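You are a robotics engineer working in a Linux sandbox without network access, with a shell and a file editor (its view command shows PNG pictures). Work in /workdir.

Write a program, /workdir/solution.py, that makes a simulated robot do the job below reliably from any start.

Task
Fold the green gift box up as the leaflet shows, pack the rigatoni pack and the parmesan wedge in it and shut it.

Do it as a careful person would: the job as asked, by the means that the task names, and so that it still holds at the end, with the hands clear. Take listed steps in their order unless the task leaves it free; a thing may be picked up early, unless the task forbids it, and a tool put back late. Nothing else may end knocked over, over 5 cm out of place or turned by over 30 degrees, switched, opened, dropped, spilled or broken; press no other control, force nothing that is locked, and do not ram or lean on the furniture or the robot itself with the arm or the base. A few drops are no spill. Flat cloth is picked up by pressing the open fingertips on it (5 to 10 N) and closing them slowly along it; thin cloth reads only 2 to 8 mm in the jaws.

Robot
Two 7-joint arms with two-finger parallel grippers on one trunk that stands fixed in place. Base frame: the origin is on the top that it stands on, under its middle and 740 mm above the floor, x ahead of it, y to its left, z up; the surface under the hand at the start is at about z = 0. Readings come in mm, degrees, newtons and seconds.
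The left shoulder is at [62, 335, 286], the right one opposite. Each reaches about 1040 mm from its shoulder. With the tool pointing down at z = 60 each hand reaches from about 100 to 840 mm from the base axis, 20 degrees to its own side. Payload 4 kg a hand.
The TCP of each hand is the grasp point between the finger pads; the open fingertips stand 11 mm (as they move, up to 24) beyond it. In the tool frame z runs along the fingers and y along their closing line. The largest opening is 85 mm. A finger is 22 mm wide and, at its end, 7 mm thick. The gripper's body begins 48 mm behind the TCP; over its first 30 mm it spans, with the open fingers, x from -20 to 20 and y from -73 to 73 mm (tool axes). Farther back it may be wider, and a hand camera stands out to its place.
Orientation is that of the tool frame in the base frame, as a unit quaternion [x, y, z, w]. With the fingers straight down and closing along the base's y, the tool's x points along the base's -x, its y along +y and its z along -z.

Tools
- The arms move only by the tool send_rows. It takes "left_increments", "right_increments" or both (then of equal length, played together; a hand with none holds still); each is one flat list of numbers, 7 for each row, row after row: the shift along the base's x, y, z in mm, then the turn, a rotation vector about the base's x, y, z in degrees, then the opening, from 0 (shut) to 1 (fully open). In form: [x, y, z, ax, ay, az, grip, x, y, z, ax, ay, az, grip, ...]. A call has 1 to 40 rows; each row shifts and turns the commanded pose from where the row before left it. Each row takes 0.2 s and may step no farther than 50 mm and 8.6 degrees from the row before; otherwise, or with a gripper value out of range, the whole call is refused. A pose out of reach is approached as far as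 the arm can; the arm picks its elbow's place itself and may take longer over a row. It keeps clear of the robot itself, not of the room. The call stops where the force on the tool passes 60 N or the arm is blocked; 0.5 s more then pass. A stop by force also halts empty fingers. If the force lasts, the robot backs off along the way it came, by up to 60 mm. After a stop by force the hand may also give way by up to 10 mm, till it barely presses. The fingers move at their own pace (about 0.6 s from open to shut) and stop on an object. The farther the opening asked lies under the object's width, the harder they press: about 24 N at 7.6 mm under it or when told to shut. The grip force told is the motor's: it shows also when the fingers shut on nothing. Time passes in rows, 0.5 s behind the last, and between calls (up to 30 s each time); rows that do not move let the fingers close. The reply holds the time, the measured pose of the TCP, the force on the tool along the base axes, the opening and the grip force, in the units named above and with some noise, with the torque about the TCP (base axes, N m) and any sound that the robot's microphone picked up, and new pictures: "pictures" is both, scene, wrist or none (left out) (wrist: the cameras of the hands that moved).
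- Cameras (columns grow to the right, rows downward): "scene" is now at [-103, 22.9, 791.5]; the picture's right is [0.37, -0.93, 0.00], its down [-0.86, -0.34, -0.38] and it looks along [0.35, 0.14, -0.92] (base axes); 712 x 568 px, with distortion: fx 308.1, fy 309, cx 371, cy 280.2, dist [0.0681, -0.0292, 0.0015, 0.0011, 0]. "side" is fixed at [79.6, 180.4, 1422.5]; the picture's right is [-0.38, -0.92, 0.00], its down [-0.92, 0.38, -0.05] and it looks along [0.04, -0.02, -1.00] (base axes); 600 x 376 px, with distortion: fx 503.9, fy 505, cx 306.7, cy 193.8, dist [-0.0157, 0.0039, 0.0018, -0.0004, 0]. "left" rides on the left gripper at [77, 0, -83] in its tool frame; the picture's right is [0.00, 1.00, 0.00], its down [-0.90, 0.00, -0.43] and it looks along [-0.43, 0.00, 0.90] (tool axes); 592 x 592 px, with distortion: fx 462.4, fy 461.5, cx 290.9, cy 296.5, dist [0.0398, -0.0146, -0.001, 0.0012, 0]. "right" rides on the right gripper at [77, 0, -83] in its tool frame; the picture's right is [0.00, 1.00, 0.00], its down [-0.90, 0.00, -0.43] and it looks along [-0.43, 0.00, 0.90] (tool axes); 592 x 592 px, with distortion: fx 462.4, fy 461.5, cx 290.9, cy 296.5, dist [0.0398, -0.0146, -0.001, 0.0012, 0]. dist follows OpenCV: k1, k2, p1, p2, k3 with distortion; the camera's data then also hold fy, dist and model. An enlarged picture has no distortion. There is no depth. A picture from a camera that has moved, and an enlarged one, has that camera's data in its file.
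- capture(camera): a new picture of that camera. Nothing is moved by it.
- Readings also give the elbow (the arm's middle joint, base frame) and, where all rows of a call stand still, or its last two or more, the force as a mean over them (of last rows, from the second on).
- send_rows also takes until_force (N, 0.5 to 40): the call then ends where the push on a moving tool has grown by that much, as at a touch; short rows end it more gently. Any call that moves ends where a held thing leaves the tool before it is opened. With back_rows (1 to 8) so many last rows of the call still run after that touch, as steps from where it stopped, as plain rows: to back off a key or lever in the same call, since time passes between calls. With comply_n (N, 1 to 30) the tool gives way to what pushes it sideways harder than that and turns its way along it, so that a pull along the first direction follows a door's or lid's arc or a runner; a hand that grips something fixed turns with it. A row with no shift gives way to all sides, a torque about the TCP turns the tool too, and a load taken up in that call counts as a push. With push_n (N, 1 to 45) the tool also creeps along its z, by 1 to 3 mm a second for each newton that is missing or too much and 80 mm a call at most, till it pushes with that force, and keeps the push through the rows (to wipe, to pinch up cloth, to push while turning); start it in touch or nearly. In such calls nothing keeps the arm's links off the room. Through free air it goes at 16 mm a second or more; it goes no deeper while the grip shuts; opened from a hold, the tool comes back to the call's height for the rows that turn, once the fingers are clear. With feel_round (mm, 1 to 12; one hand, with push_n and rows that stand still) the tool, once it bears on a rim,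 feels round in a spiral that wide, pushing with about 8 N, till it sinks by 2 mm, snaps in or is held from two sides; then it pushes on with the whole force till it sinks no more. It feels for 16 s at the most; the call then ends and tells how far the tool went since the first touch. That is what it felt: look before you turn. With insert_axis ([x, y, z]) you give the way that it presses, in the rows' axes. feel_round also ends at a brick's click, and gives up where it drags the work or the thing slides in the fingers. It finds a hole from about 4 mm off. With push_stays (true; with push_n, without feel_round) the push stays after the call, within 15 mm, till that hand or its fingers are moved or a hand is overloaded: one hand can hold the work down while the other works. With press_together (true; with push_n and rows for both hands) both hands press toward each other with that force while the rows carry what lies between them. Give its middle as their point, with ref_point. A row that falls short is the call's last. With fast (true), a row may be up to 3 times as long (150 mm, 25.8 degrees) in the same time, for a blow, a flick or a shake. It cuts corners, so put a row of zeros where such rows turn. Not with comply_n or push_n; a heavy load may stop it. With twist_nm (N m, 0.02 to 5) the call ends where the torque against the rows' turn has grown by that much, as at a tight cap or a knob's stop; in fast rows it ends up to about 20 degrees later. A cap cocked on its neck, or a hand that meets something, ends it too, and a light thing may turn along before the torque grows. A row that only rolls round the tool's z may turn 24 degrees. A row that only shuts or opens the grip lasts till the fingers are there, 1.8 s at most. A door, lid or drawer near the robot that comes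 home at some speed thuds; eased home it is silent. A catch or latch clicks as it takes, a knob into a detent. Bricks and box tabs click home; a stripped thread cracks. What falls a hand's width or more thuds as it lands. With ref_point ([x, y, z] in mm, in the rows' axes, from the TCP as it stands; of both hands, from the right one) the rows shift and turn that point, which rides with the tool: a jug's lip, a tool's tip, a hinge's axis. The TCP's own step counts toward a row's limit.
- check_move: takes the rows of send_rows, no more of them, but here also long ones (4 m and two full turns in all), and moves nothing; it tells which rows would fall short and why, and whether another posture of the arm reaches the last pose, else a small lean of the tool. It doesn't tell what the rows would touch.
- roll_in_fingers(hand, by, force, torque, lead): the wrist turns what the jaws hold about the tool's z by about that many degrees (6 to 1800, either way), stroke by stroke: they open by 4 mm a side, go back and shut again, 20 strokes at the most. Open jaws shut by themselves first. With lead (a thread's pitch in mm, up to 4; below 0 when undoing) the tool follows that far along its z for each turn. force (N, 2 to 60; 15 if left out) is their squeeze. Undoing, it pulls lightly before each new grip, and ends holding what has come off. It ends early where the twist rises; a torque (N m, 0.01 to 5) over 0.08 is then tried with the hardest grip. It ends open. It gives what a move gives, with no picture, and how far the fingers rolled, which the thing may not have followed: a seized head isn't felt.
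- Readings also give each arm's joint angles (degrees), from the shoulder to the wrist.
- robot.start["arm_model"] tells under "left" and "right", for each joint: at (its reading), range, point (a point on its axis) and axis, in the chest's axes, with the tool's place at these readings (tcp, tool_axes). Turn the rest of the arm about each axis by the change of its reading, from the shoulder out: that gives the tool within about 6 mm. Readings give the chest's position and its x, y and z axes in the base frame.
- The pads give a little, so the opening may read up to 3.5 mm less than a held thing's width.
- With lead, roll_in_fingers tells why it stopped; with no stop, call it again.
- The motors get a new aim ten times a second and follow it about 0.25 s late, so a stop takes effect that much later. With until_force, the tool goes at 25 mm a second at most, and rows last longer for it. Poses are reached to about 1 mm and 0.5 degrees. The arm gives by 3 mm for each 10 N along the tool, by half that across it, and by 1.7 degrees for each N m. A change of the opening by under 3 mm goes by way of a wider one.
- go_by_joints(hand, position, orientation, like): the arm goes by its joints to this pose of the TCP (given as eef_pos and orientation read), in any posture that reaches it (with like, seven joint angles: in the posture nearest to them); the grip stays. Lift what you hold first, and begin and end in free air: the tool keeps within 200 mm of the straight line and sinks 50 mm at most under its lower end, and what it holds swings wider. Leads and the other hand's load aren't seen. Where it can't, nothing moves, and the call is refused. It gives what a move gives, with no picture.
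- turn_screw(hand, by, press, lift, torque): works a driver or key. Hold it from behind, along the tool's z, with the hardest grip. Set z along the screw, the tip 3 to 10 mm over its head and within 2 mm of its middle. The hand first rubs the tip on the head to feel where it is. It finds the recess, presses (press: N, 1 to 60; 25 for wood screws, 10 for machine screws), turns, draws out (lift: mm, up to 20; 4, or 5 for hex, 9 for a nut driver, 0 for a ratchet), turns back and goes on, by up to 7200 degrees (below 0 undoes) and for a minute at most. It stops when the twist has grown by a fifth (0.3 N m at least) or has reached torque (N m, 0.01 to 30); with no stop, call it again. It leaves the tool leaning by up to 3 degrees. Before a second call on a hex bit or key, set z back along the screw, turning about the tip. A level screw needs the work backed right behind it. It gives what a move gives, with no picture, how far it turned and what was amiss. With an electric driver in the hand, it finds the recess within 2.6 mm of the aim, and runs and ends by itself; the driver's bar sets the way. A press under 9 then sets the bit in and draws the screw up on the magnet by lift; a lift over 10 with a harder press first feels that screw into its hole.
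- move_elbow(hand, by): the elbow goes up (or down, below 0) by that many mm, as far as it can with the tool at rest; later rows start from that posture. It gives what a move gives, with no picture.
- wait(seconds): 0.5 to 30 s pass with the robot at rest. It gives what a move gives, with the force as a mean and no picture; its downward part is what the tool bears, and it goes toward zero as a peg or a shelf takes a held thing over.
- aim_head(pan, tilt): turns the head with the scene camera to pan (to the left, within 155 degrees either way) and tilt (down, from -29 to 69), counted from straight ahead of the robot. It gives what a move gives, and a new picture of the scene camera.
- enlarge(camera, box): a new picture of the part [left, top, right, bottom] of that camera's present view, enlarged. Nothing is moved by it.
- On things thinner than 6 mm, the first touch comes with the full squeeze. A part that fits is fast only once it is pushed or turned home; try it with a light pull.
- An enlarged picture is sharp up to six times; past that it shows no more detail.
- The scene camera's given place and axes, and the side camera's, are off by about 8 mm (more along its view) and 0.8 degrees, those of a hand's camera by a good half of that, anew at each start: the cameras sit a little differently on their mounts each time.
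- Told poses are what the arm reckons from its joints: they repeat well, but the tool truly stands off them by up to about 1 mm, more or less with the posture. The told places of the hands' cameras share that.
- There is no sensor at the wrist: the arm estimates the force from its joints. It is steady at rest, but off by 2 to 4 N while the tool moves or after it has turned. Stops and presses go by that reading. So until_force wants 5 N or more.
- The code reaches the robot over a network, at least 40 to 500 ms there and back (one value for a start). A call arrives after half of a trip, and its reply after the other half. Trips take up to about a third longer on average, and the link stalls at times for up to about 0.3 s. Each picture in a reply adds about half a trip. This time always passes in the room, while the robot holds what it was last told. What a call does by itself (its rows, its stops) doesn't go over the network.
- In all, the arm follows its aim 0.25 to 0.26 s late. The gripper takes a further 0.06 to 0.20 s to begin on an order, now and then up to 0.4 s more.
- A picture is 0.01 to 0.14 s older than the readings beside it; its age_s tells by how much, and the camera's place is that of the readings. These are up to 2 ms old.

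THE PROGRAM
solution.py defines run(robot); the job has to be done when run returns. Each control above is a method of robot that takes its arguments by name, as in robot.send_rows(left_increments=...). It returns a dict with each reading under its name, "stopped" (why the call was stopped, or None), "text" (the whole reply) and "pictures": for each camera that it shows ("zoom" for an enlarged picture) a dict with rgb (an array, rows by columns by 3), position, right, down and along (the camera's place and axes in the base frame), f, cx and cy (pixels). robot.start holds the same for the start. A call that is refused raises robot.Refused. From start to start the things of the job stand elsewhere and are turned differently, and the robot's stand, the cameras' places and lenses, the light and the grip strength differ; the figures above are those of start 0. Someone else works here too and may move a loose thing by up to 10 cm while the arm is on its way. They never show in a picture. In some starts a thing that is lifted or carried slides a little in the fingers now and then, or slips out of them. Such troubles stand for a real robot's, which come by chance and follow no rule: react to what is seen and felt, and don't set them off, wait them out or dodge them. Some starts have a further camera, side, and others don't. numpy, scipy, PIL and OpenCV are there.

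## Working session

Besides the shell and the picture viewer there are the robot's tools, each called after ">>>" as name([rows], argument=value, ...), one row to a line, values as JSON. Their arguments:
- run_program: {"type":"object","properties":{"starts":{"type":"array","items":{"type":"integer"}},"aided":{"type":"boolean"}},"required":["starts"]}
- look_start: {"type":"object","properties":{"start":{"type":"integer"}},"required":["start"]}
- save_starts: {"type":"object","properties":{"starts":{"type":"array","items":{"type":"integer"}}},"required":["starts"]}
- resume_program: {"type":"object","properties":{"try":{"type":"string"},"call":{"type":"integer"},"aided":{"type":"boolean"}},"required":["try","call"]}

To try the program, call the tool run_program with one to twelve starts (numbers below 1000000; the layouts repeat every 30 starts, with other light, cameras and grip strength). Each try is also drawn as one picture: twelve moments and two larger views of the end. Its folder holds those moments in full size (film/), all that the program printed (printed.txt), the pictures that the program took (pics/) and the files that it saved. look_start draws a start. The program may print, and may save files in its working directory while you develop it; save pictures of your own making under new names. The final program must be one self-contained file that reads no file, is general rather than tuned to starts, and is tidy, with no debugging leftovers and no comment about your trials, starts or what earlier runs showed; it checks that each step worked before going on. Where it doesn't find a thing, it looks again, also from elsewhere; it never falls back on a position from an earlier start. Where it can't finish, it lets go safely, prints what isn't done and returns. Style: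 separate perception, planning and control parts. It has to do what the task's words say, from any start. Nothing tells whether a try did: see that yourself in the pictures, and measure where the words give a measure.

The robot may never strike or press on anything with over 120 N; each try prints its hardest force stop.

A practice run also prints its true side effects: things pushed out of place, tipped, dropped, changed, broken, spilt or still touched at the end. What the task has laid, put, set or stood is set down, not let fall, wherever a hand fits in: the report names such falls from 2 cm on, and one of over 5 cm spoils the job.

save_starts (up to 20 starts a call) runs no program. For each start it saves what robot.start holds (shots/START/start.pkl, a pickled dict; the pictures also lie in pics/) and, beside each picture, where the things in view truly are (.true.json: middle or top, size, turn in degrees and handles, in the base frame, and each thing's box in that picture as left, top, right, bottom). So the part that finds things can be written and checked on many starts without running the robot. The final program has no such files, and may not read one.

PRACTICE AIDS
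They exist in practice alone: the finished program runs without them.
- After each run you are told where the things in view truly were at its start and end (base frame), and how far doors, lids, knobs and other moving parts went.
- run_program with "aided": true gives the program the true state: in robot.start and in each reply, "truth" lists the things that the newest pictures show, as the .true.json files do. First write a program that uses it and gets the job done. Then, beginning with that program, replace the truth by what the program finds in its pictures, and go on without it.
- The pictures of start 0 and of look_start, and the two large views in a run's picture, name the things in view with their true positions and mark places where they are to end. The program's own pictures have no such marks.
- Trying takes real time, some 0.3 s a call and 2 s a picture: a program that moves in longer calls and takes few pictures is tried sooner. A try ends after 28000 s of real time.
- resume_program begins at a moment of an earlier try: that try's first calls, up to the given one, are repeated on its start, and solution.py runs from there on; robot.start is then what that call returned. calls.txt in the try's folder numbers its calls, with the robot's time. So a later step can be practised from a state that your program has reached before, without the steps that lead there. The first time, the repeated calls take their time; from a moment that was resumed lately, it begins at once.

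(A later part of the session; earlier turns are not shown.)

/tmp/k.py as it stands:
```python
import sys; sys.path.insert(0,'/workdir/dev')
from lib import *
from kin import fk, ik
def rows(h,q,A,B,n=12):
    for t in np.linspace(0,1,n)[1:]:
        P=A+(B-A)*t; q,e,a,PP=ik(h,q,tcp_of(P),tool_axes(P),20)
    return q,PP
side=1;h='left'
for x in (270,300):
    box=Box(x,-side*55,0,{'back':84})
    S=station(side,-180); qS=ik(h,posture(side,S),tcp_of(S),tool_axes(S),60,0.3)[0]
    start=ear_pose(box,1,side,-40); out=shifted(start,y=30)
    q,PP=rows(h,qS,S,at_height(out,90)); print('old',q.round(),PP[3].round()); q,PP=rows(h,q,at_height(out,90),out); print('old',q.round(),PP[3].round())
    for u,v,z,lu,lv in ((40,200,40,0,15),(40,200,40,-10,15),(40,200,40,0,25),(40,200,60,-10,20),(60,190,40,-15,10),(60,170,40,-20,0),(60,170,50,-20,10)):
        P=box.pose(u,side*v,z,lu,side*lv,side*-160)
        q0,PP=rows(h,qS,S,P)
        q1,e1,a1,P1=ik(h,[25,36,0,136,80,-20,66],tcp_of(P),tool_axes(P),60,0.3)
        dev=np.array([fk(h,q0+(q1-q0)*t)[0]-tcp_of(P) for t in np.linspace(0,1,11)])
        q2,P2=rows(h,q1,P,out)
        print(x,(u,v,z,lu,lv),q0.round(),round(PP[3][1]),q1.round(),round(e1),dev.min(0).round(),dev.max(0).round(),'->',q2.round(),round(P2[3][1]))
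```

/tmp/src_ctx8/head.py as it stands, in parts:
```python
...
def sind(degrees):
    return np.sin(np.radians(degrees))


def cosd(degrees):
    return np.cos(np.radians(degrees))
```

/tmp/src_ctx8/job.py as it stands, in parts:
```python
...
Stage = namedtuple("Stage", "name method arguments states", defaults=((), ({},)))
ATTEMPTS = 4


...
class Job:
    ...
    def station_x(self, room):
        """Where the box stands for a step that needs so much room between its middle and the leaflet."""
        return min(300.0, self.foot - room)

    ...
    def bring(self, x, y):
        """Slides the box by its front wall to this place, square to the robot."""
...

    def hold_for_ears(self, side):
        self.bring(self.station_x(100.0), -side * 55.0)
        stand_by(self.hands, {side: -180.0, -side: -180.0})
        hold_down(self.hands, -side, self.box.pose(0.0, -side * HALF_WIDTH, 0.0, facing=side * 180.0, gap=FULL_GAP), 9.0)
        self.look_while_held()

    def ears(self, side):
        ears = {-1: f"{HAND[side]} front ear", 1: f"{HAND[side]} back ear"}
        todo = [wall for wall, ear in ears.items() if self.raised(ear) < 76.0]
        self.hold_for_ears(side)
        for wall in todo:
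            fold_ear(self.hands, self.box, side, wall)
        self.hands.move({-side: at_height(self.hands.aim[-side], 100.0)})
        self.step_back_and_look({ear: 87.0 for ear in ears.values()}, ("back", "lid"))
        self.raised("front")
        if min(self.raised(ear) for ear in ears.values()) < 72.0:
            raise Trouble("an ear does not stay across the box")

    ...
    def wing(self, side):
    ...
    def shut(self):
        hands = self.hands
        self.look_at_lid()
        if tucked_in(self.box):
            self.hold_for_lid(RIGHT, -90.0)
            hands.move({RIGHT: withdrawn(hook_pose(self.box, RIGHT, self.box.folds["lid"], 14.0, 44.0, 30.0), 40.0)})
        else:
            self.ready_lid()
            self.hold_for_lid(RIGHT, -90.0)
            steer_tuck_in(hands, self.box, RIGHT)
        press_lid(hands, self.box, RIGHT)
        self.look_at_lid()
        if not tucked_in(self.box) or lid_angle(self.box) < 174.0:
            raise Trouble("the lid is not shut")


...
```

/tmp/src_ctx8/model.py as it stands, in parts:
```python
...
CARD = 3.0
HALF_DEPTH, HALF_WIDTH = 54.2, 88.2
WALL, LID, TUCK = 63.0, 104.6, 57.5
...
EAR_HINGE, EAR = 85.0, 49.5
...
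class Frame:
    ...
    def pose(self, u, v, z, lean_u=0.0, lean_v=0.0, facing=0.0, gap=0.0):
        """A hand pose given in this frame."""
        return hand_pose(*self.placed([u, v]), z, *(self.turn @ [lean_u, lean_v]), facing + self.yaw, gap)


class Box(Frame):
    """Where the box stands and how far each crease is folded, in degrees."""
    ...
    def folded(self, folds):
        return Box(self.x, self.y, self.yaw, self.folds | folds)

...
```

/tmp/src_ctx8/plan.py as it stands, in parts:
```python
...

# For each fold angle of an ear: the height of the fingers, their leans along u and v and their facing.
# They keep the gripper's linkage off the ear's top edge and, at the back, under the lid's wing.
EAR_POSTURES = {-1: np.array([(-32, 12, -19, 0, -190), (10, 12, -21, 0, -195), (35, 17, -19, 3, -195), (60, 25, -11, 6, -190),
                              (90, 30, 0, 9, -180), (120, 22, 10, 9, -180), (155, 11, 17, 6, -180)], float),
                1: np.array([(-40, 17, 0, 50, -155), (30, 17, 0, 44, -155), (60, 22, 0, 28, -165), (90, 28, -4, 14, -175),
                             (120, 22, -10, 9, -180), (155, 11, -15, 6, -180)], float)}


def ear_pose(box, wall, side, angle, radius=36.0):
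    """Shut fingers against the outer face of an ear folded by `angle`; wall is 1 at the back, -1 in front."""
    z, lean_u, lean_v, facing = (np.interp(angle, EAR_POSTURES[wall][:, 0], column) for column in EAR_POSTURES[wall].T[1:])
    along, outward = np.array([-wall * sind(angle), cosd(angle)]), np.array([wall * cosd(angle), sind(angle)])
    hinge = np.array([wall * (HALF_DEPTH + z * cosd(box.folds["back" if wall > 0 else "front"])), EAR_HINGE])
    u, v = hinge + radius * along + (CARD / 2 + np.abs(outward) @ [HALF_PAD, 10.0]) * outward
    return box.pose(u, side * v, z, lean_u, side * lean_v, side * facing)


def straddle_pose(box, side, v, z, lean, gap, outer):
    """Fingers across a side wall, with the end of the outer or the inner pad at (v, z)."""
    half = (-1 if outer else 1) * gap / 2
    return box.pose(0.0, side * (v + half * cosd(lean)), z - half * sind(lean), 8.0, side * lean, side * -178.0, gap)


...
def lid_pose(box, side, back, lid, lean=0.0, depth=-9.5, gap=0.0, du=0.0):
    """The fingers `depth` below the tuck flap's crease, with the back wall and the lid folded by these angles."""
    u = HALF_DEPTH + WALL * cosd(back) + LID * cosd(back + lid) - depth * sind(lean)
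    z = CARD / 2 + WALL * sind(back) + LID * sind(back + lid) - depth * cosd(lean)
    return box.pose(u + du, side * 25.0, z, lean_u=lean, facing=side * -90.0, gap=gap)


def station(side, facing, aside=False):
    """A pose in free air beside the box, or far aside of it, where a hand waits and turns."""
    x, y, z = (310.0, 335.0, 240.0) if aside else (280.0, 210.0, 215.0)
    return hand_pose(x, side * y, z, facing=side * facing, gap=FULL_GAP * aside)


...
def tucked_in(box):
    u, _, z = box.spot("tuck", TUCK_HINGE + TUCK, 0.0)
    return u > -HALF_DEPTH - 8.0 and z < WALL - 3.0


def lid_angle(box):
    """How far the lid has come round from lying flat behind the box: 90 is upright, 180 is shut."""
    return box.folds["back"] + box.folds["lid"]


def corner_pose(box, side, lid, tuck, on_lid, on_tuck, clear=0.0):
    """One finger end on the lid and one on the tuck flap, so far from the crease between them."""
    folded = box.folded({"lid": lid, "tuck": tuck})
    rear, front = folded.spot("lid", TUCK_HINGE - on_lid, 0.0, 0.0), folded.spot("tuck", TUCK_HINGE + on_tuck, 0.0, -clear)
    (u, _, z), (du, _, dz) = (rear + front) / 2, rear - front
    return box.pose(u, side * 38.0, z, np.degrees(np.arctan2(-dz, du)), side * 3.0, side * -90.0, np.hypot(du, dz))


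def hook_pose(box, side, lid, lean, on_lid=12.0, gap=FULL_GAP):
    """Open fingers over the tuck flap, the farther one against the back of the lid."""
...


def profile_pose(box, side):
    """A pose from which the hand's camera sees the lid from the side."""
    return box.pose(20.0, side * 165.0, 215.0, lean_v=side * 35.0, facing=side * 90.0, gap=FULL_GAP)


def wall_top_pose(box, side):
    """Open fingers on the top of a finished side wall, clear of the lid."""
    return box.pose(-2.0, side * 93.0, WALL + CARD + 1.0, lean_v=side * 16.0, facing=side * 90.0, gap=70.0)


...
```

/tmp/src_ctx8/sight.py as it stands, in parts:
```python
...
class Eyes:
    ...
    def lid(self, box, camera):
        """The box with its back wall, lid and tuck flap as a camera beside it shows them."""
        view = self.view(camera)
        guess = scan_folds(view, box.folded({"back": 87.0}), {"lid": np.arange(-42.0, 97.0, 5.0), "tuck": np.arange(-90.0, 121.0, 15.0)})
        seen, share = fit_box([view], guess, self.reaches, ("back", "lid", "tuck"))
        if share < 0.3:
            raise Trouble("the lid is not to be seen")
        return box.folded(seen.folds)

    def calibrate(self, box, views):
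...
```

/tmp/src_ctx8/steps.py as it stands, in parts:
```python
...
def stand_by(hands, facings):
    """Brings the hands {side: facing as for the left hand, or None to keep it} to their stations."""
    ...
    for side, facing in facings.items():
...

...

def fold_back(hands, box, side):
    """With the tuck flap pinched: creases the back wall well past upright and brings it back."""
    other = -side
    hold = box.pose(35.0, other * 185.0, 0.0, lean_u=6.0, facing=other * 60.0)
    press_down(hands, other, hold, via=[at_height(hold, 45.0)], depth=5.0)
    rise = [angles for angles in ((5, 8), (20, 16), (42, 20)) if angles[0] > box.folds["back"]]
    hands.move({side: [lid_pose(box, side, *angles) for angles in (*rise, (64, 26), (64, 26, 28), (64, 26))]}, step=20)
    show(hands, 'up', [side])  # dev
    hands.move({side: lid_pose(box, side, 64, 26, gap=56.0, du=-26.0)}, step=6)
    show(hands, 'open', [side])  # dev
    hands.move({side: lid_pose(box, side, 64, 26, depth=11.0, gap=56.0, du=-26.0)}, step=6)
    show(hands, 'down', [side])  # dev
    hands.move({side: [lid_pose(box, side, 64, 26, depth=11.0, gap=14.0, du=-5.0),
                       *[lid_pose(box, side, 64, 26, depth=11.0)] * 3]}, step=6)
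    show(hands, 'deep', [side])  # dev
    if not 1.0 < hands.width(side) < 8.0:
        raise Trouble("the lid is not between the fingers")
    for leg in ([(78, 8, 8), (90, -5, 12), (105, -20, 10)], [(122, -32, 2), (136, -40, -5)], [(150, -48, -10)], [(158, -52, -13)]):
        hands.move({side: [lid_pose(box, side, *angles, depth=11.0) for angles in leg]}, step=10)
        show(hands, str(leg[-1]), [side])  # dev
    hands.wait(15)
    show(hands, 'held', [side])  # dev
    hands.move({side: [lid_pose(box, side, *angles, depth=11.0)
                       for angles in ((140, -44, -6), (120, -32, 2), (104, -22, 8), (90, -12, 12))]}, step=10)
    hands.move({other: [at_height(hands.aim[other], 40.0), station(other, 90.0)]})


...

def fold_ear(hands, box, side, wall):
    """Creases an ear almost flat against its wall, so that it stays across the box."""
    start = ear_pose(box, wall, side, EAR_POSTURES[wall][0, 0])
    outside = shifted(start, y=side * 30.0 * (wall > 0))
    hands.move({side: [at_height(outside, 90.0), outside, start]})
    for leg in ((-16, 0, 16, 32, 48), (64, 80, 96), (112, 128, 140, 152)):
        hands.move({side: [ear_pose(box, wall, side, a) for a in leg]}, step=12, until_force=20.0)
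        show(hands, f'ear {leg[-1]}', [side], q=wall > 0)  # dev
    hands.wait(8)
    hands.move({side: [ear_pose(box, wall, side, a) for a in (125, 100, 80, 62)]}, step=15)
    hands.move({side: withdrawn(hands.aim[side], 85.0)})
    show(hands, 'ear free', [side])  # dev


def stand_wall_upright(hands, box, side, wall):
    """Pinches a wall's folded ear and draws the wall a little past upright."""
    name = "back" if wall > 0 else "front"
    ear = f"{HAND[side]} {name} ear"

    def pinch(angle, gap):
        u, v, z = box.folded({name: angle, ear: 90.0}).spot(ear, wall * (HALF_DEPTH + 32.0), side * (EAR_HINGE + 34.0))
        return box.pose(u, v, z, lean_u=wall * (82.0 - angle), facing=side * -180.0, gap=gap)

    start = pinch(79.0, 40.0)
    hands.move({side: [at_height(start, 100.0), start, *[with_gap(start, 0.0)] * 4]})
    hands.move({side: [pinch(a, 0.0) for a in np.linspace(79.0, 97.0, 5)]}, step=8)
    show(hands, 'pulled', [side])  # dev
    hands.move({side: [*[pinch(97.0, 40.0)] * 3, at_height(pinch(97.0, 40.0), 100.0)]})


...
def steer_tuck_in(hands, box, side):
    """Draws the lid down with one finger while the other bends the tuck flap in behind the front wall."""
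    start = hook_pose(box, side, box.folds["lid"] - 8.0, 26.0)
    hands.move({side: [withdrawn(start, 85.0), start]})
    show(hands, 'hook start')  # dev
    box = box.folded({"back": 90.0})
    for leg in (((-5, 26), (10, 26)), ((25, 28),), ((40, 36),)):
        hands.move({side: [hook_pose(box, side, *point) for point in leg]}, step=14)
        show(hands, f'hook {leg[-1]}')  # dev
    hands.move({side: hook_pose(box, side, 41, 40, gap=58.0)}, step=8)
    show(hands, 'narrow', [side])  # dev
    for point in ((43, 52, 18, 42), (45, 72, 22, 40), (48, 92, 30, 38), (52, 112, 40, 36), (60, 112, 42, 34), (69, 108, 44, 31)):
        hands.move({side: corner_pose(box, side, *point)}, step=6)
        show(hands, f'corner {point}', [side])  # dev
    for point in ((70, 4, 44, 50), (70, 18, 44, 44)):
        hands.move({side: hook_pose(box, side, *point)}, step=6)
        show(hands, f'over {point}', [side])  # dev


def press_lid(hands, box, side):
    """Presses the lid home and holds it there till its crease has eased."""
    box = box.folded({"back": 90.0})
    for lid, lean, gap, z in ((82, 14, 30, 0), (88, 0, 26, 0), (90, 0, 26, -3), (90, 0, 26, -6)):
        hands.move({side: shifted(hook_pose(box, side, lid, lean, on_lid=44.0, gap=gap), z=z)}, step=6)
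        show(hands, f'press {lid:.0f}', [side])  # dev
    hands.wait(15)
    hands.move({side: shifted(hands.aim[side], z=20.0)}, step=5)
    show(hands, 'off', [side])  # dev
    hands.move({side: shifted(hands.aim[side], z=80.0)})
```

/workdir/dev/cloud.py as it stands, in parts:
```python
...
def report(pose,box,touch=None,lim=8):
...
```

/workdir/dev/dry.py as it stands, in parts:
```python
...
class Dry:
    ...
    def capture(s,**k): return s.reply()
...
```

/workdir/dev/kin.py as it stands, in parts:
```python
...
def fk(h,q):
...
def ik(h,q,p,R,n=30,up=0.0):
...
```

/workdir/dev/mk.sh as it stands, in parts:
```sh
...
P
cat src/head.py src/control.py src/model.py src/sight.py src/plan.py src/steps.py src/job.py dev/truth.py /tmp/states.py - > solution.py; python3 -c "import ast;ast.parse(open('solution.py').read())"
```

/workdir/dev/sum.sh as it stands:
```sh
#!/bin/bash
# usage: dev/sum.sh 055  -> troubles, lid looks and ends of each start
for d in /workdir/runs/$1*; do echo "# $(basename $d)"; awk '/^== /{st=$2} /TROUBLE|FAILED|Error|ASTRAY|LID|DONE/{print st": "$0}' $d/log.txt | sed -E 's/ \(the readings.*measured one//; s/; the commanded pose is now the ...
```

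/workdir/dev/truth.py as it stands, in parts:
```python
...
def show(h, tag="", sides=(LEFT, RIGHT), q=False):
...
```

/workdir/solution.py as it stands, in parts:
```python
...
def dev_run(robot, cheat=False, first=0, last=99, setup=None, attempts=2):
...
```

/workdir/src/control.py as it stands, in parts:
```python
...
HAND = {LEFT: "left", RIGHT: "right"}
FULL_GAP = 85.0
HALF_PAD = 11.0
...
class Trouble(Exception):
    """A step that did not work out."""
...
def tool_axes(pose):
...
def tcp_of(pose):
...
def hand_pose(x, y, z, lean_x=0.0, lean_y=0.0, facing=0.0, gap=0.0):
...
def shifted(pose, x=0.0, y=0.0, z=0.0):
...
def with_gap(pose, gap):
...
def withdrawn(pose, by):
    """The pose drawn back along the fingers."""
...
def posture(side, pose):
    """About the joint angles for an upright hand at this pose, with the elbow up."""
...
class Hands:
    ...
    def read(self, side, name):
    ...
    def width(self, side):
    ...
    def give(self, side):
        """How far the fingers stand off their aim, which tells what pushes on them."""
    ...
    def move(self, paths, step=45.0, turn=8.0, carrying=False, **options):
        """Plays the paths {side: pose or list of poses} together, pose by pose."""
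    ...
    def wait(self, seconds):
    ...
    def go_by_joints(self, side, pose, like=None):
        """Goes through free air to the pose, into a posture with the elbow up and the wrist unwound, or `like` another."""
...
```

```bash
cd /workdir && python3 - <<'E'
s=open('src/plan.py').read()
a=s.index('# For each fold angle of an ear'); b=s.index('def straddle_pose')
s=s[:a]+'''# For each fold angle of an ear: the height of the fingers, their leans along u and v and their facing.
# They keep the gripper's linkage off the ear's top edge. Under the lid's wing a back ear is only reached from the side.
EAR_POSTURES = {-1: ((-32, 12, -19, 0, -190), (10, 12, -21, 0, -195), (35, 17, -19, 3, -195), (60, 25, -11, 6, -190),
                     (90, 30, 0, 9, -180), (120, 22, 10, 9, -180), (155, 11, 17, 6, -180)),
                1: ((33, 27, -10, 9, -177), (60, 27, -7, 9, -178), (90, 28, -5, 9, -180), (120, 22, -10, 9, -180),
                    (155, 11, -15, 6, -180))}
FROM_THE_SIDE = (-45, 20, 0, 37, 90), (40, 20, 0, 36, 90), (115, 22, 2, 32, 150)
# Joint angles at which the wrist, not the elbow, makes the hand lean sideways.
WRIST_TURNED = [5.0, 30.0, 0.0, 138.0, -76.0, 37.0, -22.0]


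def ear_pose(box, wall, side, angle, postures=None):
    """Shut fingers against the outer face of an ear folded by `angle`; wall is 1 at the back, -1 in front."""
    angles, *columns = zip(*postures or EAR_POSTURES[wall])
    z, lean_u, lean_v, facing = (np.interp(angle, angles, column) for column in columns)
    along, outward = np.array([-wall * sind(angle), cosd(angle)]), np.array([wall * cosd(angle), sind(angle)])
    hinge = np.array([wall * (HALF_DEPTH + z * cosd(box.folds["back" if wall > 0 else "front"])), EAR_HINGE])
    u, v = hinge + 36.0 * along + (CARD / 2 + np.abs(outward) @ [HALF_PAD, 10.0]) * outward
    return box.pose(u, side * v, z, lean_u, side * lean_v, side * facing)


'''+s[b:]
s=s.replace('''def profile_pose(box, side):
    """A pose from which the hand's camera sees the lid from the side."""
    return box.pose(20.0, side * 165.0, 215.0, lean_v=side * 35.0, facing=side * 90.0, gap=FULL_GAP)
''','''def profile_pose(box, side):
    """A pose from which the hand's camera sees the lid from the side."""
    x, y = np.clip([box.x + 20.0, side * box.y + 155.0], [280.0, 60.0], [340.0, 175.0])
    return hand_pose(x, side * y, 215.0, lean_y=side * 35.0, facing=side * 90.0, gap=FULL_GAP)
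''')
s=s.replace("box.pose(-2.0, side * 93.0, WALL + CARD + 1.0, lean_v=side * 16.0,","box.pose(-2.0, side * 94.0, WALL + CARD + 1.0, lean_v=side * 21.0,")
open('src/plan.py','w').write(s)

s=open('src/steps.py').read()
a=s.index('def fold_ear('); b=s.index('def stand_wall_upright')
s=s[:a]+'''def bend_back_ear(hands, box, side):
    """Reaches under the lid's wing from the side and bends a back ear so far that it stays clear of the wing."""
    start = ear_pose(box, 1, side, -45.0, FROM_THE_SIDE)
    entry = shifted(start, -30.0, side * 70.0, 60.0)
    hands.move({side: with_gap(hands.aim[side], 0.0)})
    hands.go_by_joints(side, entry, like=WRIST_TURNED)
    show(hands, 'entry', [side], q=True)  # dev
    hands.move({side: [shifted(start, y=side * 45.0), start]}, step=25)
    show(hands, 'start', [side], q=True)  # dev
    hands.move({side: [ear_pose(box, 1, side, a, FROM_THE_SIDE) for a in np.arange(-13.0, 116.0, 16.0)]}, step=12, until_force=20.0)
    show(hands, 'bent', [side], q=True)  # dev
    hands.wait(4)
    hands.move({side: [*(ear_pose(box, 1, side, a, FROM_THE_SIDE) for a in (80, 45)), entry]}, step=20)
    show(hands, 'out', [side], q=True)  # dev
    hands.go_by_joints(side, station(side, 90.0))


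def fold_ear(hands, box, side, wall):
    """Creases an ear almost flat against its wall, so that it stays across the box."""
    first = EAR_POSTURES[wall][0][0]
    start = ear_pose(box, wall, side, first)
    hands.move({side: [withdrawn(start, 85.0), withdrawn(start, 45.0)]})
    hands.move({side: [start, *(ear_pose(box, wall, side, a) for a in [*range(first + 16, 140, 16), 152])]}, step=12, until_force=20.0)
    show(hands, 'ear 152', [side], q=wall > 0)  # dev
    hands.wait(8)
    hands.move({side: [ear_pose(box, wall, side, a) for a in (125, 100, 80, 62)]}, step=15)
    hands.move({side: withdrawn(hands.aim[side], 85.0)})
    show(hands, 'ear free', [side])  # dev


'''+s[b:]

a=s.index("    for leg in ([(78, 8, 8), (90, -5, 12)"); b=s.index("    hands.wait(15)\n    show(hands, 'held', [side])  # dev\n    hands.move({side: [lid_pose(box, side, *angles, depth=11.0)\n                       for angles in ((140")
s=s[:a]+'''    bend_lid_back(hands, box, side)
    for leg in ([(112, -36, 15), (136, -42, -4)], [(150, -48, -10), (158, -52, -13)]):
        hands.move({side: [lid_pose(box, side, *angles, depth=11.0) for angles in leg]}, step=10)
        show(hands, str(leg[-1]), [side])  # dev
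'''+s[b:]
s=s.replace('''def fold_back(hands, box, side):''','''def bend_lid_back(hands, box, side):
    """With the lid pinched: tips it backward on its crease, so that it can push the back wall forward like a strut."""
    def go(*points):
        hands.move({side: [lid_pose(box, side, *angles, depth=11.0) for angles in points]}, step=10)
        show(hands, str(points[-1]), [side])  # dev

    for _ in range(3):
        go((80, 8, 4), (100, 6, -10))
        hands.wait(3)
        go((80, 4, 10), (60, 0, 36))
        go((63, -12, 44), (73, -25, 46))
        go((90, -32, 34))
        if hands.width(side) < 5.5:
            return
        go((73, -25, 40), (66, 0, 20))
    raise Trouble("the lid does not bend back")


def fold_back(hands, box, side):''')

a=s.index("    for point in ((43, 52, 18, 42)"); b=s.index("def press_lid")
s=s[:a]+'''    hands.move({side: [corner_pose(box, side, *point) for point in ((43, 52, 18, 42), (45, 72, 22, 40), (47, 92, 30, 38))]}, step=6)
    show(hands, 'corner 92', [side])  # dev
    for tuck in (120.0, 130.0):
        for point in ((49, tuck - 6, 38, 36), (52, tuck, 42, 35), (61, tuck, 42, 34), (69, tuck - 8, 44, 32)):
            hands.move({side: corner_pose(box, side, *point)}, step=6)
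            show(hands, f'corner {point}', [side])  # dev
        if hands.give(side)[2] < 5.5:
            break
    else:
        raise Trouble("the tuck flap does not go in")
    for point in ((70, -8, 44, 54), (70, 12, 44, 58), (70, 32, 44, 56), (72, 30, 44, 30)):
        hands.move({side: [hook_pose(box, side, *point)] * 2}, step=6)
        show(hands, f'over {point}', [side])  # dev


'''+s[b:]
s=s.replace("""        show(hands, f'hook {leg[-1]}')  # dev
""","""        show(hands, f'hook {leg[-1]}', q=True)  # dev
        if leg[-1][0] == 25 and abs(hands.give(side)[0]) > 1.5: hands.robot.capture(camera=HAND[side]); hands.robot.enlarge(camera='scene', box=[250, 120, 480, 330])  # dev
""")
open('src/steps.py','w').write(s)

s=open('src/job.py').read()
s=s.replace('''    def hold_for_ears(self, side):
        self.bring(self.station_x(100.0), -side * 55.0)
        stand_by(self.hands, {side: -180.0, -side: -180.0})''','''    def hold_for_ears(self, side, facing):
        self.bring(self.station_x(100.0), -side * 55.0)
        stand_by(self.hands, {side: facing, -side: -180.0})''')
s=s.replace('''        self.hold_for_ears(side)
        for wall in todo:
''','''        self.hold_for_ears(side, 90.0)
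        if 1 in todo:
            bend_back_ear(self.hands, self.box, side)
        stand_by(self.hands, {side: -180.0})
        for wall in todo:
''')
s=s.replace("        self.hold_for_ears(side)\n        for wall in (-1, 1)","        self.hold_for_ears(side, -180.0)\n        for wall in (-1, 1)")
s=s.replace('''        if not tucked_in(self.box) or lid_angle(self.box) < 174.0:''','''        if lid_angle(self.box) < SHUT:''')
s=s.replace('''        if tucked_in(self.box):
''','''        if lid_angle(self.box) >= SHUT or tucked_in(self.box):
''')
s=s.replace("ATTEMPTS = 4\n","ATTEMPTS = 6\nSHUT = 175.0\n")
open('src/job.py','w').write(s)

s=open('src/sight.py').read()
s=s.replace('''        return box.folded(seen.folds)
''','''        return box.folded(seen.folds | {"lid": min(seen.folds["lid"], 180.0 - seen.folds["back"])})
''')
open('src/sight.py','w').write(s)
E
cat > /tmp/k4.py <<'E'
exec(open('/tmp/k.py').read().split('side=1')[0])
import cloud
from cloud import report
side=1;h='left'
def trace(q0,q1): return ' '.join('(%.0f %.0f %.0f)'%tuple((lambda f:f[0]+f[1][:,2]*23.7)(fk(h,q0+(q1-q0)*t))) for t in np.linspace(0,1,7))
for x,B,L in ((270,84,-20),(300,87,-14)):
    box=Box(x,-side*55,0,{'back':B,'lid':L,'tuck':5,'front':88,'left front ear':-15,'left back ear':-15,'right back ear':-15})
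    S=station(side,90); q=ik(h,posture(side,S),tcp_of(S),tool_axes(S),60,0.3)[0]
    start=ear_pose(box,1,side,-45,FROM_THE_SIDE); out=shifted(start,y=45); A=E=shifted(start,-30,70,60)
    q1=ik(h,WRIST_TURNED,tcp_of(A),tool_axes(A),60,0.3)[0]; print(q.round(),q1.round(),trace(q,q1)); q=q1
    for a,Bp in [(-15,out),(-15,start)]+[(a,ear_pose(box,1,side,a,FROM_THE_SIDE)) for a in (-13,19,51,83,99,115,80,45)]+[(55,E)]:
        q,PP=rows(h,q,A,Bp,6); A=Bp; print(a,Bp[:6].round(),q.round(),round(PP[3][1]),round(PP[5][1]),report(Bp,box.folded({'left back ear':a}),'left back ear',10))
    start=ear_pose(box,1,side,33)
    for w in (85,60,40,20,0): print(w,report(withdrawn(start,w),box.folded({'left back ear':56}),'left back ear',10))
    start=ear_pose(box,-1,side,-32)
    for w in (85,60,40,20,0): print('front',w,report(withdrawn(start,w),box.folded({'left back ear':56}),'left front ear',10))
    for P in (profile_pose(Box(x+15,0,0),1),wall_top_pose(Box(x+15,0,0),1)):
        q=ik(h,posture(side,S),tcp_of(S),tool_axes(S),60,0.3)[0]; q,PP=rows(h,q,S,withdrawn(P,120*(P[2]<100))); q,PP=rows(h,q,withdrawn(P,120*(P[2]<100)),P); print(q.round(),round(PP[3][1]),round(PP[5][1]))
E
python3 /tmp/k4.py | sed -E 's/\. / /g; s/\.\]/]/g; s/ +/ /g'
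```

```text
[ 28 -3 0 123 0 60 -118] [ 3 29 0 138 -77 38 -20] (280 210 215) (258 173 186) (251 138 165) (260 110 149) (281 95 132) (308 96 109) (333 114 80)
-15 [363 89 20 0 37 90] [ 6 42 -3 134 -91 35 -7] 308 289 
-15 [363 44 20 0 37 90] [ 12 42 -5 132 -98 32 -9] 278 244 pen -1.0 at uv(100,134) depth 40 link 1; left wing -1@102
-13 [348 62 20 0 37 90] [ 10 42 -4 135 -100 33 -5] 285 261 pen 7.6 at uv(101,134) depth 32 link 7;
19 [329 69 20 0 36 90] [ 11 41 -3 139 -104 34 1] 283 266 pen 2.6 at uv(84,122) depth 7 link 10;
51 [309 65 20 0 35 99] [ 13 41 -4 142 -110 34 -4] 275 258 pen -1.0 at uv(83,127) depth 7 link 15;
83 [292 47 21 1 34 124] [ 14 40 -11 142 -117 28 -28] 269 232 pen -0.1 at uv(85,126) depth 7 link 15;
99 [289 37 22 2 33 137] [ 14 40 -15 141 -120 24 -41] 271 218 pen -0.8 at uv(86,125) depth 7 link 14;
115 [287 29 22 2 32 150] [ 13 40 -20 140 -124 20 -53] 277 205 pen -2.5 at uv(77,119) depth 0 link 12;
80 [293 49 21 1 34 122] [ 14 40 -9 142 -117 29 -26] 268 235 pen -0.4 at uv(85,127) depth 7 link 15;
45 [312 67 20 0 36 94] [ 13 41 -2 142 -109 35 0] 273 262 pen -0.5 at uv(83,127) depth 7 link 14;
55 [333 114 80 0 37 90] [ 2 29 -2 138 -77 37 -21] 330 314 
85 
60 
40 
20 pen -8.6 at uv(107,121) depth 10 link 27;
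0 pen -8.6 at uv(107,121) depth 30 link 8; left wing 8@52
front 85 
front 60 
front 40 pen -23.6 at uv(-108,119) depth 0 link 43;
front 20 pen -16.6 at uv(-96,125) depth 7 link 26;
front 0 pen -10.9 at uv(-76,124) depth 7 link 12;
[ 16 4 20 133 -46 56 -56] 327 338
[ 20 24 -11 140 -69 15 -52] 279 211
[ 28 -3 0 123 0 60 -118] [ 3 31 0 133 -72 39 -26] (280 210 215) (265 174 188) (264 140 167) (277 114 150) (301 99 132) (332 98 109) (362 114 80)
-15 [392 89 20 0 37 90] [ 4 43 -3 128 -84 35 -16] 313 289 
-15 [392 44 20 0 37 90] [ 10 43 -6 127 -89 32 -18] 286 244 pen -2.3 at uv(99,134) depth 40 link 0; left wing 1@102
-13 [377 62 20 0 37 90] [ 8 42 -5 130 -91 32 -13] 295 261 pen 6.3 at uv(100,134) depth 32 link 7;
19 [358 69 20 0 36 90] [ 8 42 -5 134 -96 32 -7] 296 266 pen 2.1 at uv(84,121) depth 7 link 11;
51 [337 65 20 0 35 99] [ 10 41 -6 137 -101 31 -12] 289 258 pen -1.3 at uv(85,127) depth 7 link 16;
83 [321 47 21 1 34 124] [ 12 40 -11 137 -106 26 -39] 281 232 pen -0.1 at uv(87,126) depth 7 link 16;
99 [318 37 22 2 33 137] [ 12 40 -15 136 -107 22 -53] 281 218 pen -0.7 at uv(88,125) depth 7 link 14;
115 [316 29 22 2 32 150] [ 10 40 -20 135 -108 18 -68] 287 205 pen -2.3 at uv(88,124) depth 7 link 12;
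80 [322 49 21 1 34 122] [ 12 40 -10 137 -106 27 -36] 280 235 pen -0.5 at uv(87,126) depth 7 link 16;
45 [341 67 20 0 36 94] [ 10 41 -5 136 -100 32 -8] 288 262 pen -0.8 at uv(84,127) depth 7 link 15;
55 [362 114 80 0 37 90] [ 2 31 -2 133 -72 38 -27] 330 314 
85 
60 
40 
20 pen -9.4 at uv(105,119) depth 7 link 28; left wing 5@39
0 pen -9.3 at uv(86,114) depth 7 link 9; left wing 4@57
front 85 
front 60 
front 40 pen -23.6 at uv(-108,119) depth 0 link 43;
front 20 pen -16.6 at uv(-96,125) depth 7 link 26;
front 0 pen -10.9 at uv(-76,124) depth 7 link 12;
[ 13 8 17 129 -46 57 -56] 322 338
[ 19 25 -8 136 -59 18 -60] 278 211
```

```bash
cd /workdir && sed -i 's/FROM_THE_SIDE = (-45, 20, 0, 37, 90), (40, 20, 0, 36, 90)/FROM_THE_SIDE = (-45, 20, 0, 39, 90), (40, 20, 0, 36, 90)/' src/plan.py && sed -i 's#/TROUBLE|FAILED|Error|ASTRAY|LID|DONE/#/TROUBLE|FAILED|Error|ASTRAY|LID|DONE|WIDE/#' dev/sum.sh && dev/mk.sh <<'E'
def run(robot): dev_run(robot, attempts=3)
E
python3 -m pyflakes solution.py 2>/dev/null | head
```

```text
(no output)
```

>>> run_program(starts=[5,18,26,28,8,20,9,27,0,24], aided=true)

```text
start 5: the program ran to its end; ended at 646 s after 225 calls; force stops 0; side effects: gift box is still touched; picture: runs/056_start5/film.png
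truly, at the start (base frame, mm): green gift box middle [108.0, -162.0, 2.0], turned -76.0 degrees; rigatoni pack middle [198.0, 126.0, 10.0], turned 94.0 degrees; green gift box inside top [112.0, -162.0, 3.0], turned -76.0 degrees; parmesan wedge middle [285.0, -415.0, 9.0], turned -40.0 degrees; leaflet middle [503.0, -150.0, 133.0], turned -83.0 degrees; green gift box tuck flap middle [350.0, -103.0, 2.0], turned to -0.0 degrees (shut 90.0, open 0.0); green gift box left lid wing middle [249.0, -25.0, 2.0], turned to 0.0 degrees (shut 90.0, open 0.0); green gift box lid middle [272.0, -122.0, 2.0], turned to -0.0 degrees (shut 90.0, open 0.0); green gift box left back ear middle [164.0, -37.0, 2.0], turned to 0.0 degrees (shut 90.0, open 0.0); green gift box right lid wing middle [297.0, -219.0, 2.0], turned to 0.0 degrees (shut 90.0, open 0.0); green gift box back wall middle [191.0, -142.0, 2.0], turned to -0.0 degrees (shut 90.0, open 0.0); green gift box right back ear middle [216.0, -248.0, 2.0], turned to 0.0 degrees (shut 90.0, open 0.0); green gift box left outer wall middle [79.0, -46.0, 2.0], turned to -0.0 degrees (shut 90.0, open 0.0); green gift box left wall top middle [71.0, -12.0, 2.0], turned to 0.0 degrees (shut 90.0, open 0.0); green gift box left inner wall middle [63.0, 21.0, 2.0], turned to 0.0 degrees (shut 90.0, open 0.0); green gift box right inner wall middle [153.0, -346.0, 2.0], turned to 0.0 degrees (shut 90.0, open 0.0)
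truly, at the end (base frame, mm): green gift box middle [294.0, -83.0, 2.0], turned -89.0 degrees; rigatoni pack middle [295.0, 348.0, 10.0], turned 180.0 degrees; green gift box inside top [298.0, -83.0, 3.0], turned -89.0 degrees; parmesan wedge middle [285.0, -415.0, 9.0], turned -40.0 degrees; green gift box front wall middle [239.0, -84.0, 33.0], turned to 88.0 degrees (shut 90.0, open 0.0); green gift box back wall middle [351.0, -82.0, 33.0], turned to 84.7 degrees (shut 90.0, open 0.0); green gift box left inner wall middle [293.0, 82.0, 61.0], turned to 33.4 degrees (shut 90.0, open 0.0); green gift box right front ear middle [264.0, -170.0, 32.0], turned to 85.8 degrees (shut 90.0, open 0.0); green gift box right back ear middle [328.0, -169.0, 34.0], turned to 86.3 degrees (shut 90.0, open 0.0); green gift box left wall top middle [293.0, 64.0, 32.0], turned to 0.6 degrees (shut 90.0, open 0.0); green gift box left lid wing middle [378.0, 18.0, 111.0], turned to 0.1 degrees (shut 90.0, open 0.0); green gift box right outer wall middle [296.0, -203.0, 2.0], turned to 0.0 degrees (shut 90.0, open 0.0); green gift box left front ear middle [262.0, 2.0, 32.0], turned to 88.4 degrees (shut 90.0, open 0.0); green gift box left back ear middle [326.0, 4.0, 34.0], turned to 86.8 degrees (shut 90.0, open 0.0); green gift box left outer wall middle [293.0, 33.0, 16.0], turned to 27.5 degrees (shut 90.0, open 0.0); green gift box lid middle [379.0, -82.0, 110.0], turned to -23.2 degrees (shut 90.0, open 0.0)
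truly, parts that move: green gift box tuck flap turns from 90 (shut) to 0 (open) degrees: -0 at the start, -4.9 to 112.1 on the way, 5.4 at the end; green gift box left lid wing turns from 90 (shut) to 0 (open) degrees: 0 at the start, 0 to 0.1 on the way, 0.1 at the end; green gift box lid turns from 90 (shut) to 0 (open) degrees: -0 at the start, -45.7 to 18.9 on the way, -23.2 at the end; green gift box left back ear turns from 90 (shut) to 0 (open) degrees: 0 at the start, -37.1 to 147.5 on the way, 86.8 at the end; green gift box right lid wing turns from 90 (shut) to 0 (open) degrees: 0 at the start, -0.3 to 0.5 on the way, -0.3 at the end; green gift box back wall turns from 90 (shut) to 0 (open) degrees: -0 at the start, -0.1 to 150.4 on the way, 84.7 at the end; green gift box right back ear turns from 90 (shut) to 0 (open) degrees: 0 at the start, -37.1 to 146.8 on the way, 86.3 at the end; green gift box left outer wall turns from 90 (shut) to 0 (open) degrees: -0 at the start, -0.1 to 58.5 on the way, 27.5 at the end
roll the left wall: stopped in row 16 (left hand): the arm was blocked (upper arm on something outside); the commanded pose is now the measured one
roll the left wall: stopped in row 5 (left hand): the arm was blocked (upper arm on something outside); the commanded pose is now the measured one
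roll the left wall: stopped in row 5 (left hand): the arm was blocked (upper arm on something outside); the commanded pose is now the measured one
FAILED 11 roll the left wall call 224

start 18: the program ran to its end; ended at 663 s after 229 calls; force stops 0; side effects: gift box is still touched; picture: runs/056_start18/film.png
truly, at the start (base frame, mm): green gift box middle [110.0, -117.0, 2.0], turned -88.0 degrees; rigatoni pack middle [177.0, 226.0, 10.0], turned -142.0 degrees; green gift box inside top [114.0, -117.0, 3.0], turned -88.0 degrees; parmesan wedge middle [292.0, -472.0, 9.0], turned -169.0 degrees; leaflet middle [519.0, -194.0, 133.0], turned -92.0 degrees; green gift box tuck flap middle [359.0, -109.0, 2.0], turned to -0.0 degrees (shut 90.0, open 0.0); green gift box lid middle [279.0, -112.0, 2.0], turned to -0.0 degrees (shut 90.0, open 0.0); green gift box left lid wing middle [276.0, -11.0, 2.0], turned to 0.0 degrees (shut 90.0, open 0.0); green gift box right lid wing middle [283.0, -212.0, 2.0], turned to 0.0 degrees (shut 90.0, open 0.0); green gift box back wall middle [196.0, -114.0, 2.0], turned to -0.0 degrees (shut 90.0, open 0.0); green gift box left back ear middle [190.0, -6.0, 2.0], turned to 0.0 degrees (shut 90.0, open 0.0); green gift box right back ear middle [198.0, -223.0, 2.0], turned to 0.0 degrees (shut 90.0, open 0.0); green gift box right inner wall middle [116.0, -306.0, 2.0], turned to 0.0 degrees (shut 90.0, open 0.0)
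truly, at the end (base frame, mm): green gift box middle [304.0, -119.0, 2.0], turned -88.0 degrees; rigatoni pack middle [261.0, 348.0, 10.0], turned 180.0 degrees; green gift box inside top [308.0, -119.0, 3.0], turned -88.0 degrees; parmesan wedge middle [292.0, -472.0, 9.0], turned -169.0 degrees; green gift box front wall middle [248.0, -121.0, 33.0], turned to 87.9 degrees (shut 90.0, open 0.0); green gift box back wall middle [362.0, -117.0, 33.0], turned to 82.2 degrees (shut 90.0, open 0.0); green gift box left front ear middle [269.0, -34.0, 33.0], turned to 86.6 degrees (shut 90.0, open 0.0); green gift box left inner wall middle [298.0, 54.0, 50.0], turned to 30.3 degrees (shut 90.0, open 0.0); green gift box left back ear middle [335.0, -32.0, 35.0], turned to 86.4 degrees (shut 90.0, open 0.0); green gift box left outer wall middle [300.0, -1.0, 12.0], turned to 20.2 degrees (shut 90.0, open 0.0); green gift box left wall top middle [299.0, 31.0, 25.0], turned to 0.7 degrees (shut 90.0, open 0.0); green gift box right front ear middle [275.0, -206.0, 33.0], turned to 87.4 degrees (shut 90.0, open 0.0); green gift box right back ear middle [341.0, -205.0, 35.0], turned to 85.3 degrees (shut 90.0, open 0.0); green gift box lid middle [391.0, -117.0, 110.0], turned to -20.6 degrees (shut 90.0, open 0.0); green gift box left lid wing middle [388.0, -16.0, 110.0], turned to -0.2 degrees (shut 90.0, open 0.0); green gift box right outer wall middle [307.0, -239.0, 2.0], turned to 0.1 degrees (shut 90.0, open 0.0)
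truly, parts that move: green gift box tuck flap turns from 90 (shut) to 0 (open) degrees: -0 at the start, -7.3 to 110.1 on the way, 3 at the end; green gift box lid turns from 90 (shut) to 0 (open) degrees: -0 at the start, -42.9 to 22.4 on the way, -20.6 at the end; green gift box left lid wing turns from 90 (shut) to 0 (open) degrees: 0 at the start, -0.2 to 0.1 on the way, -0.2 at the end; green gift box right lid wing turns from 90 (shut) to 0 (open) degrees: 0 at the start, -3.2 to 1.2 on the way, 0.9 at the end; green gift box back wall turns from 90 (shut) to 0 (open) degrees: -0 at the start, -0.1 to 149.4 on the way, 82.2 at the end; green gift box left back ear turns from 90 (shut) to 0 (open) degrees: 0 at the start, -32.7 to 147.1 on the way, 86.4 at the end; green gift box right back ear turns from 90 (shut) to 0 (open) degrees: 0 at the start, -32.7 to 145 on the way, 85.3 at the end; green gift box right inner wall turns from 90 (shut) to 0 (open) degrees: 0 at the start, 0 to 2.3 on the way, 0.7 at the end
roll the left wall: stopped in row 15 (left hand): the arm was blocked (upper arm on something outside); the commanded pose is now the measured one
roll the left wall: stopped in row 4 (left hand): the arm was blocked (upper arm on something outside); the commanded pose is now the measured one
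roll the left wall: stopped in row 4 (left hand): the arm was blocked (upper arm on something outside); the commanded pose is now the measured one
FAILED 11 roll the left wall call 228

start 26: the program ran to its end; ended at 632 s after 236 calls; force stops 0; side effects: none; picture: runs/056_start26/film.png
truly, at the start (base frame, mm): green gift box middle [65.0, -173.0, 2.0], turned -86.0 degrees; rigatoni pack middle [395.0, 155.0, 10.0], turned 17.0 degrees; green gift box inside top [69.0, -173.0, 3.0], turned -86.0 degrees; parmesan wedge middle [262.0, -402.0, 9.0], turned 26.0 degrees; leaflet middle [505.0, -201.0, 133.0], turned -85.0 degrees; green gift box tuck flap middle [314.0, -154.0, 2.0], turned to -0.0 degrees (shut 90.0, open 0.0)
truly, at the end (base frame, mm): green gift box middle [298.0, -101.0, 2.0], turned -89.0 degrees; rigatoni pack middle [324.0, 362.0, 10.0], turned 35.0 degrees; green gift box inside top [302.0, -101.0, 3.0], turned -89.0 degrees; parmesan wedge middle [262.0, -402.0, 9.0], turned 26.0 degrees; green gift box front wall middle [244.0, -102.0, 33.0], turned to 90.5 degrees (shut 90.0, open 0.0); green gift box back wall middle [356.0, -100.0, 33.0], turned to 82.7 degrees (shut 90.0, open 0.0); green gift box left inner wall middle [295.0, 72.0, 49.0], turned to 30.4 degrees (shut 90.0, open 0.0); green gift box left front ear middle [266.0, -16.0, 31.0], turned to 87.3 degrees (shut 90.0, open 0.0); green gift box right front ear middle [269.0, -188.0, 31.0], turned to 85.6 degrees (shut 90.0, open 0.0); green gift box left back ear middle [331.0, -15.0, 34.0], turned to 87.5 degrees (shut 90.0, open 0.0); green gift box right back ear middle [333.0, -187.0, 34.0], turned to 85.9 degrees (shut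 90.0, open 0.0); green gift box left wall top middle [295.0, 50.0, 24.0], turned to 0.6 degrees (shut 90.0, open 0.0); green gift box left outer wall middle [296.0, 17.0, 12.0], turned to 19.8 degrees (shut 90.0, open 0.0); green gift box lid middle [385.0, -100.0, 110.0], turned to -21.5 degrees (shut 90.0, open 0.0); green gift box right outer wall middle [299.0, -221.0, 2.0], turned to 0.1 degrees (shut 90.0, open 0.0); green gift box left lid wing middle [383.0, 0.0, 110.0], turned to 0.2 degrees (shut 90.0, open 0.0)
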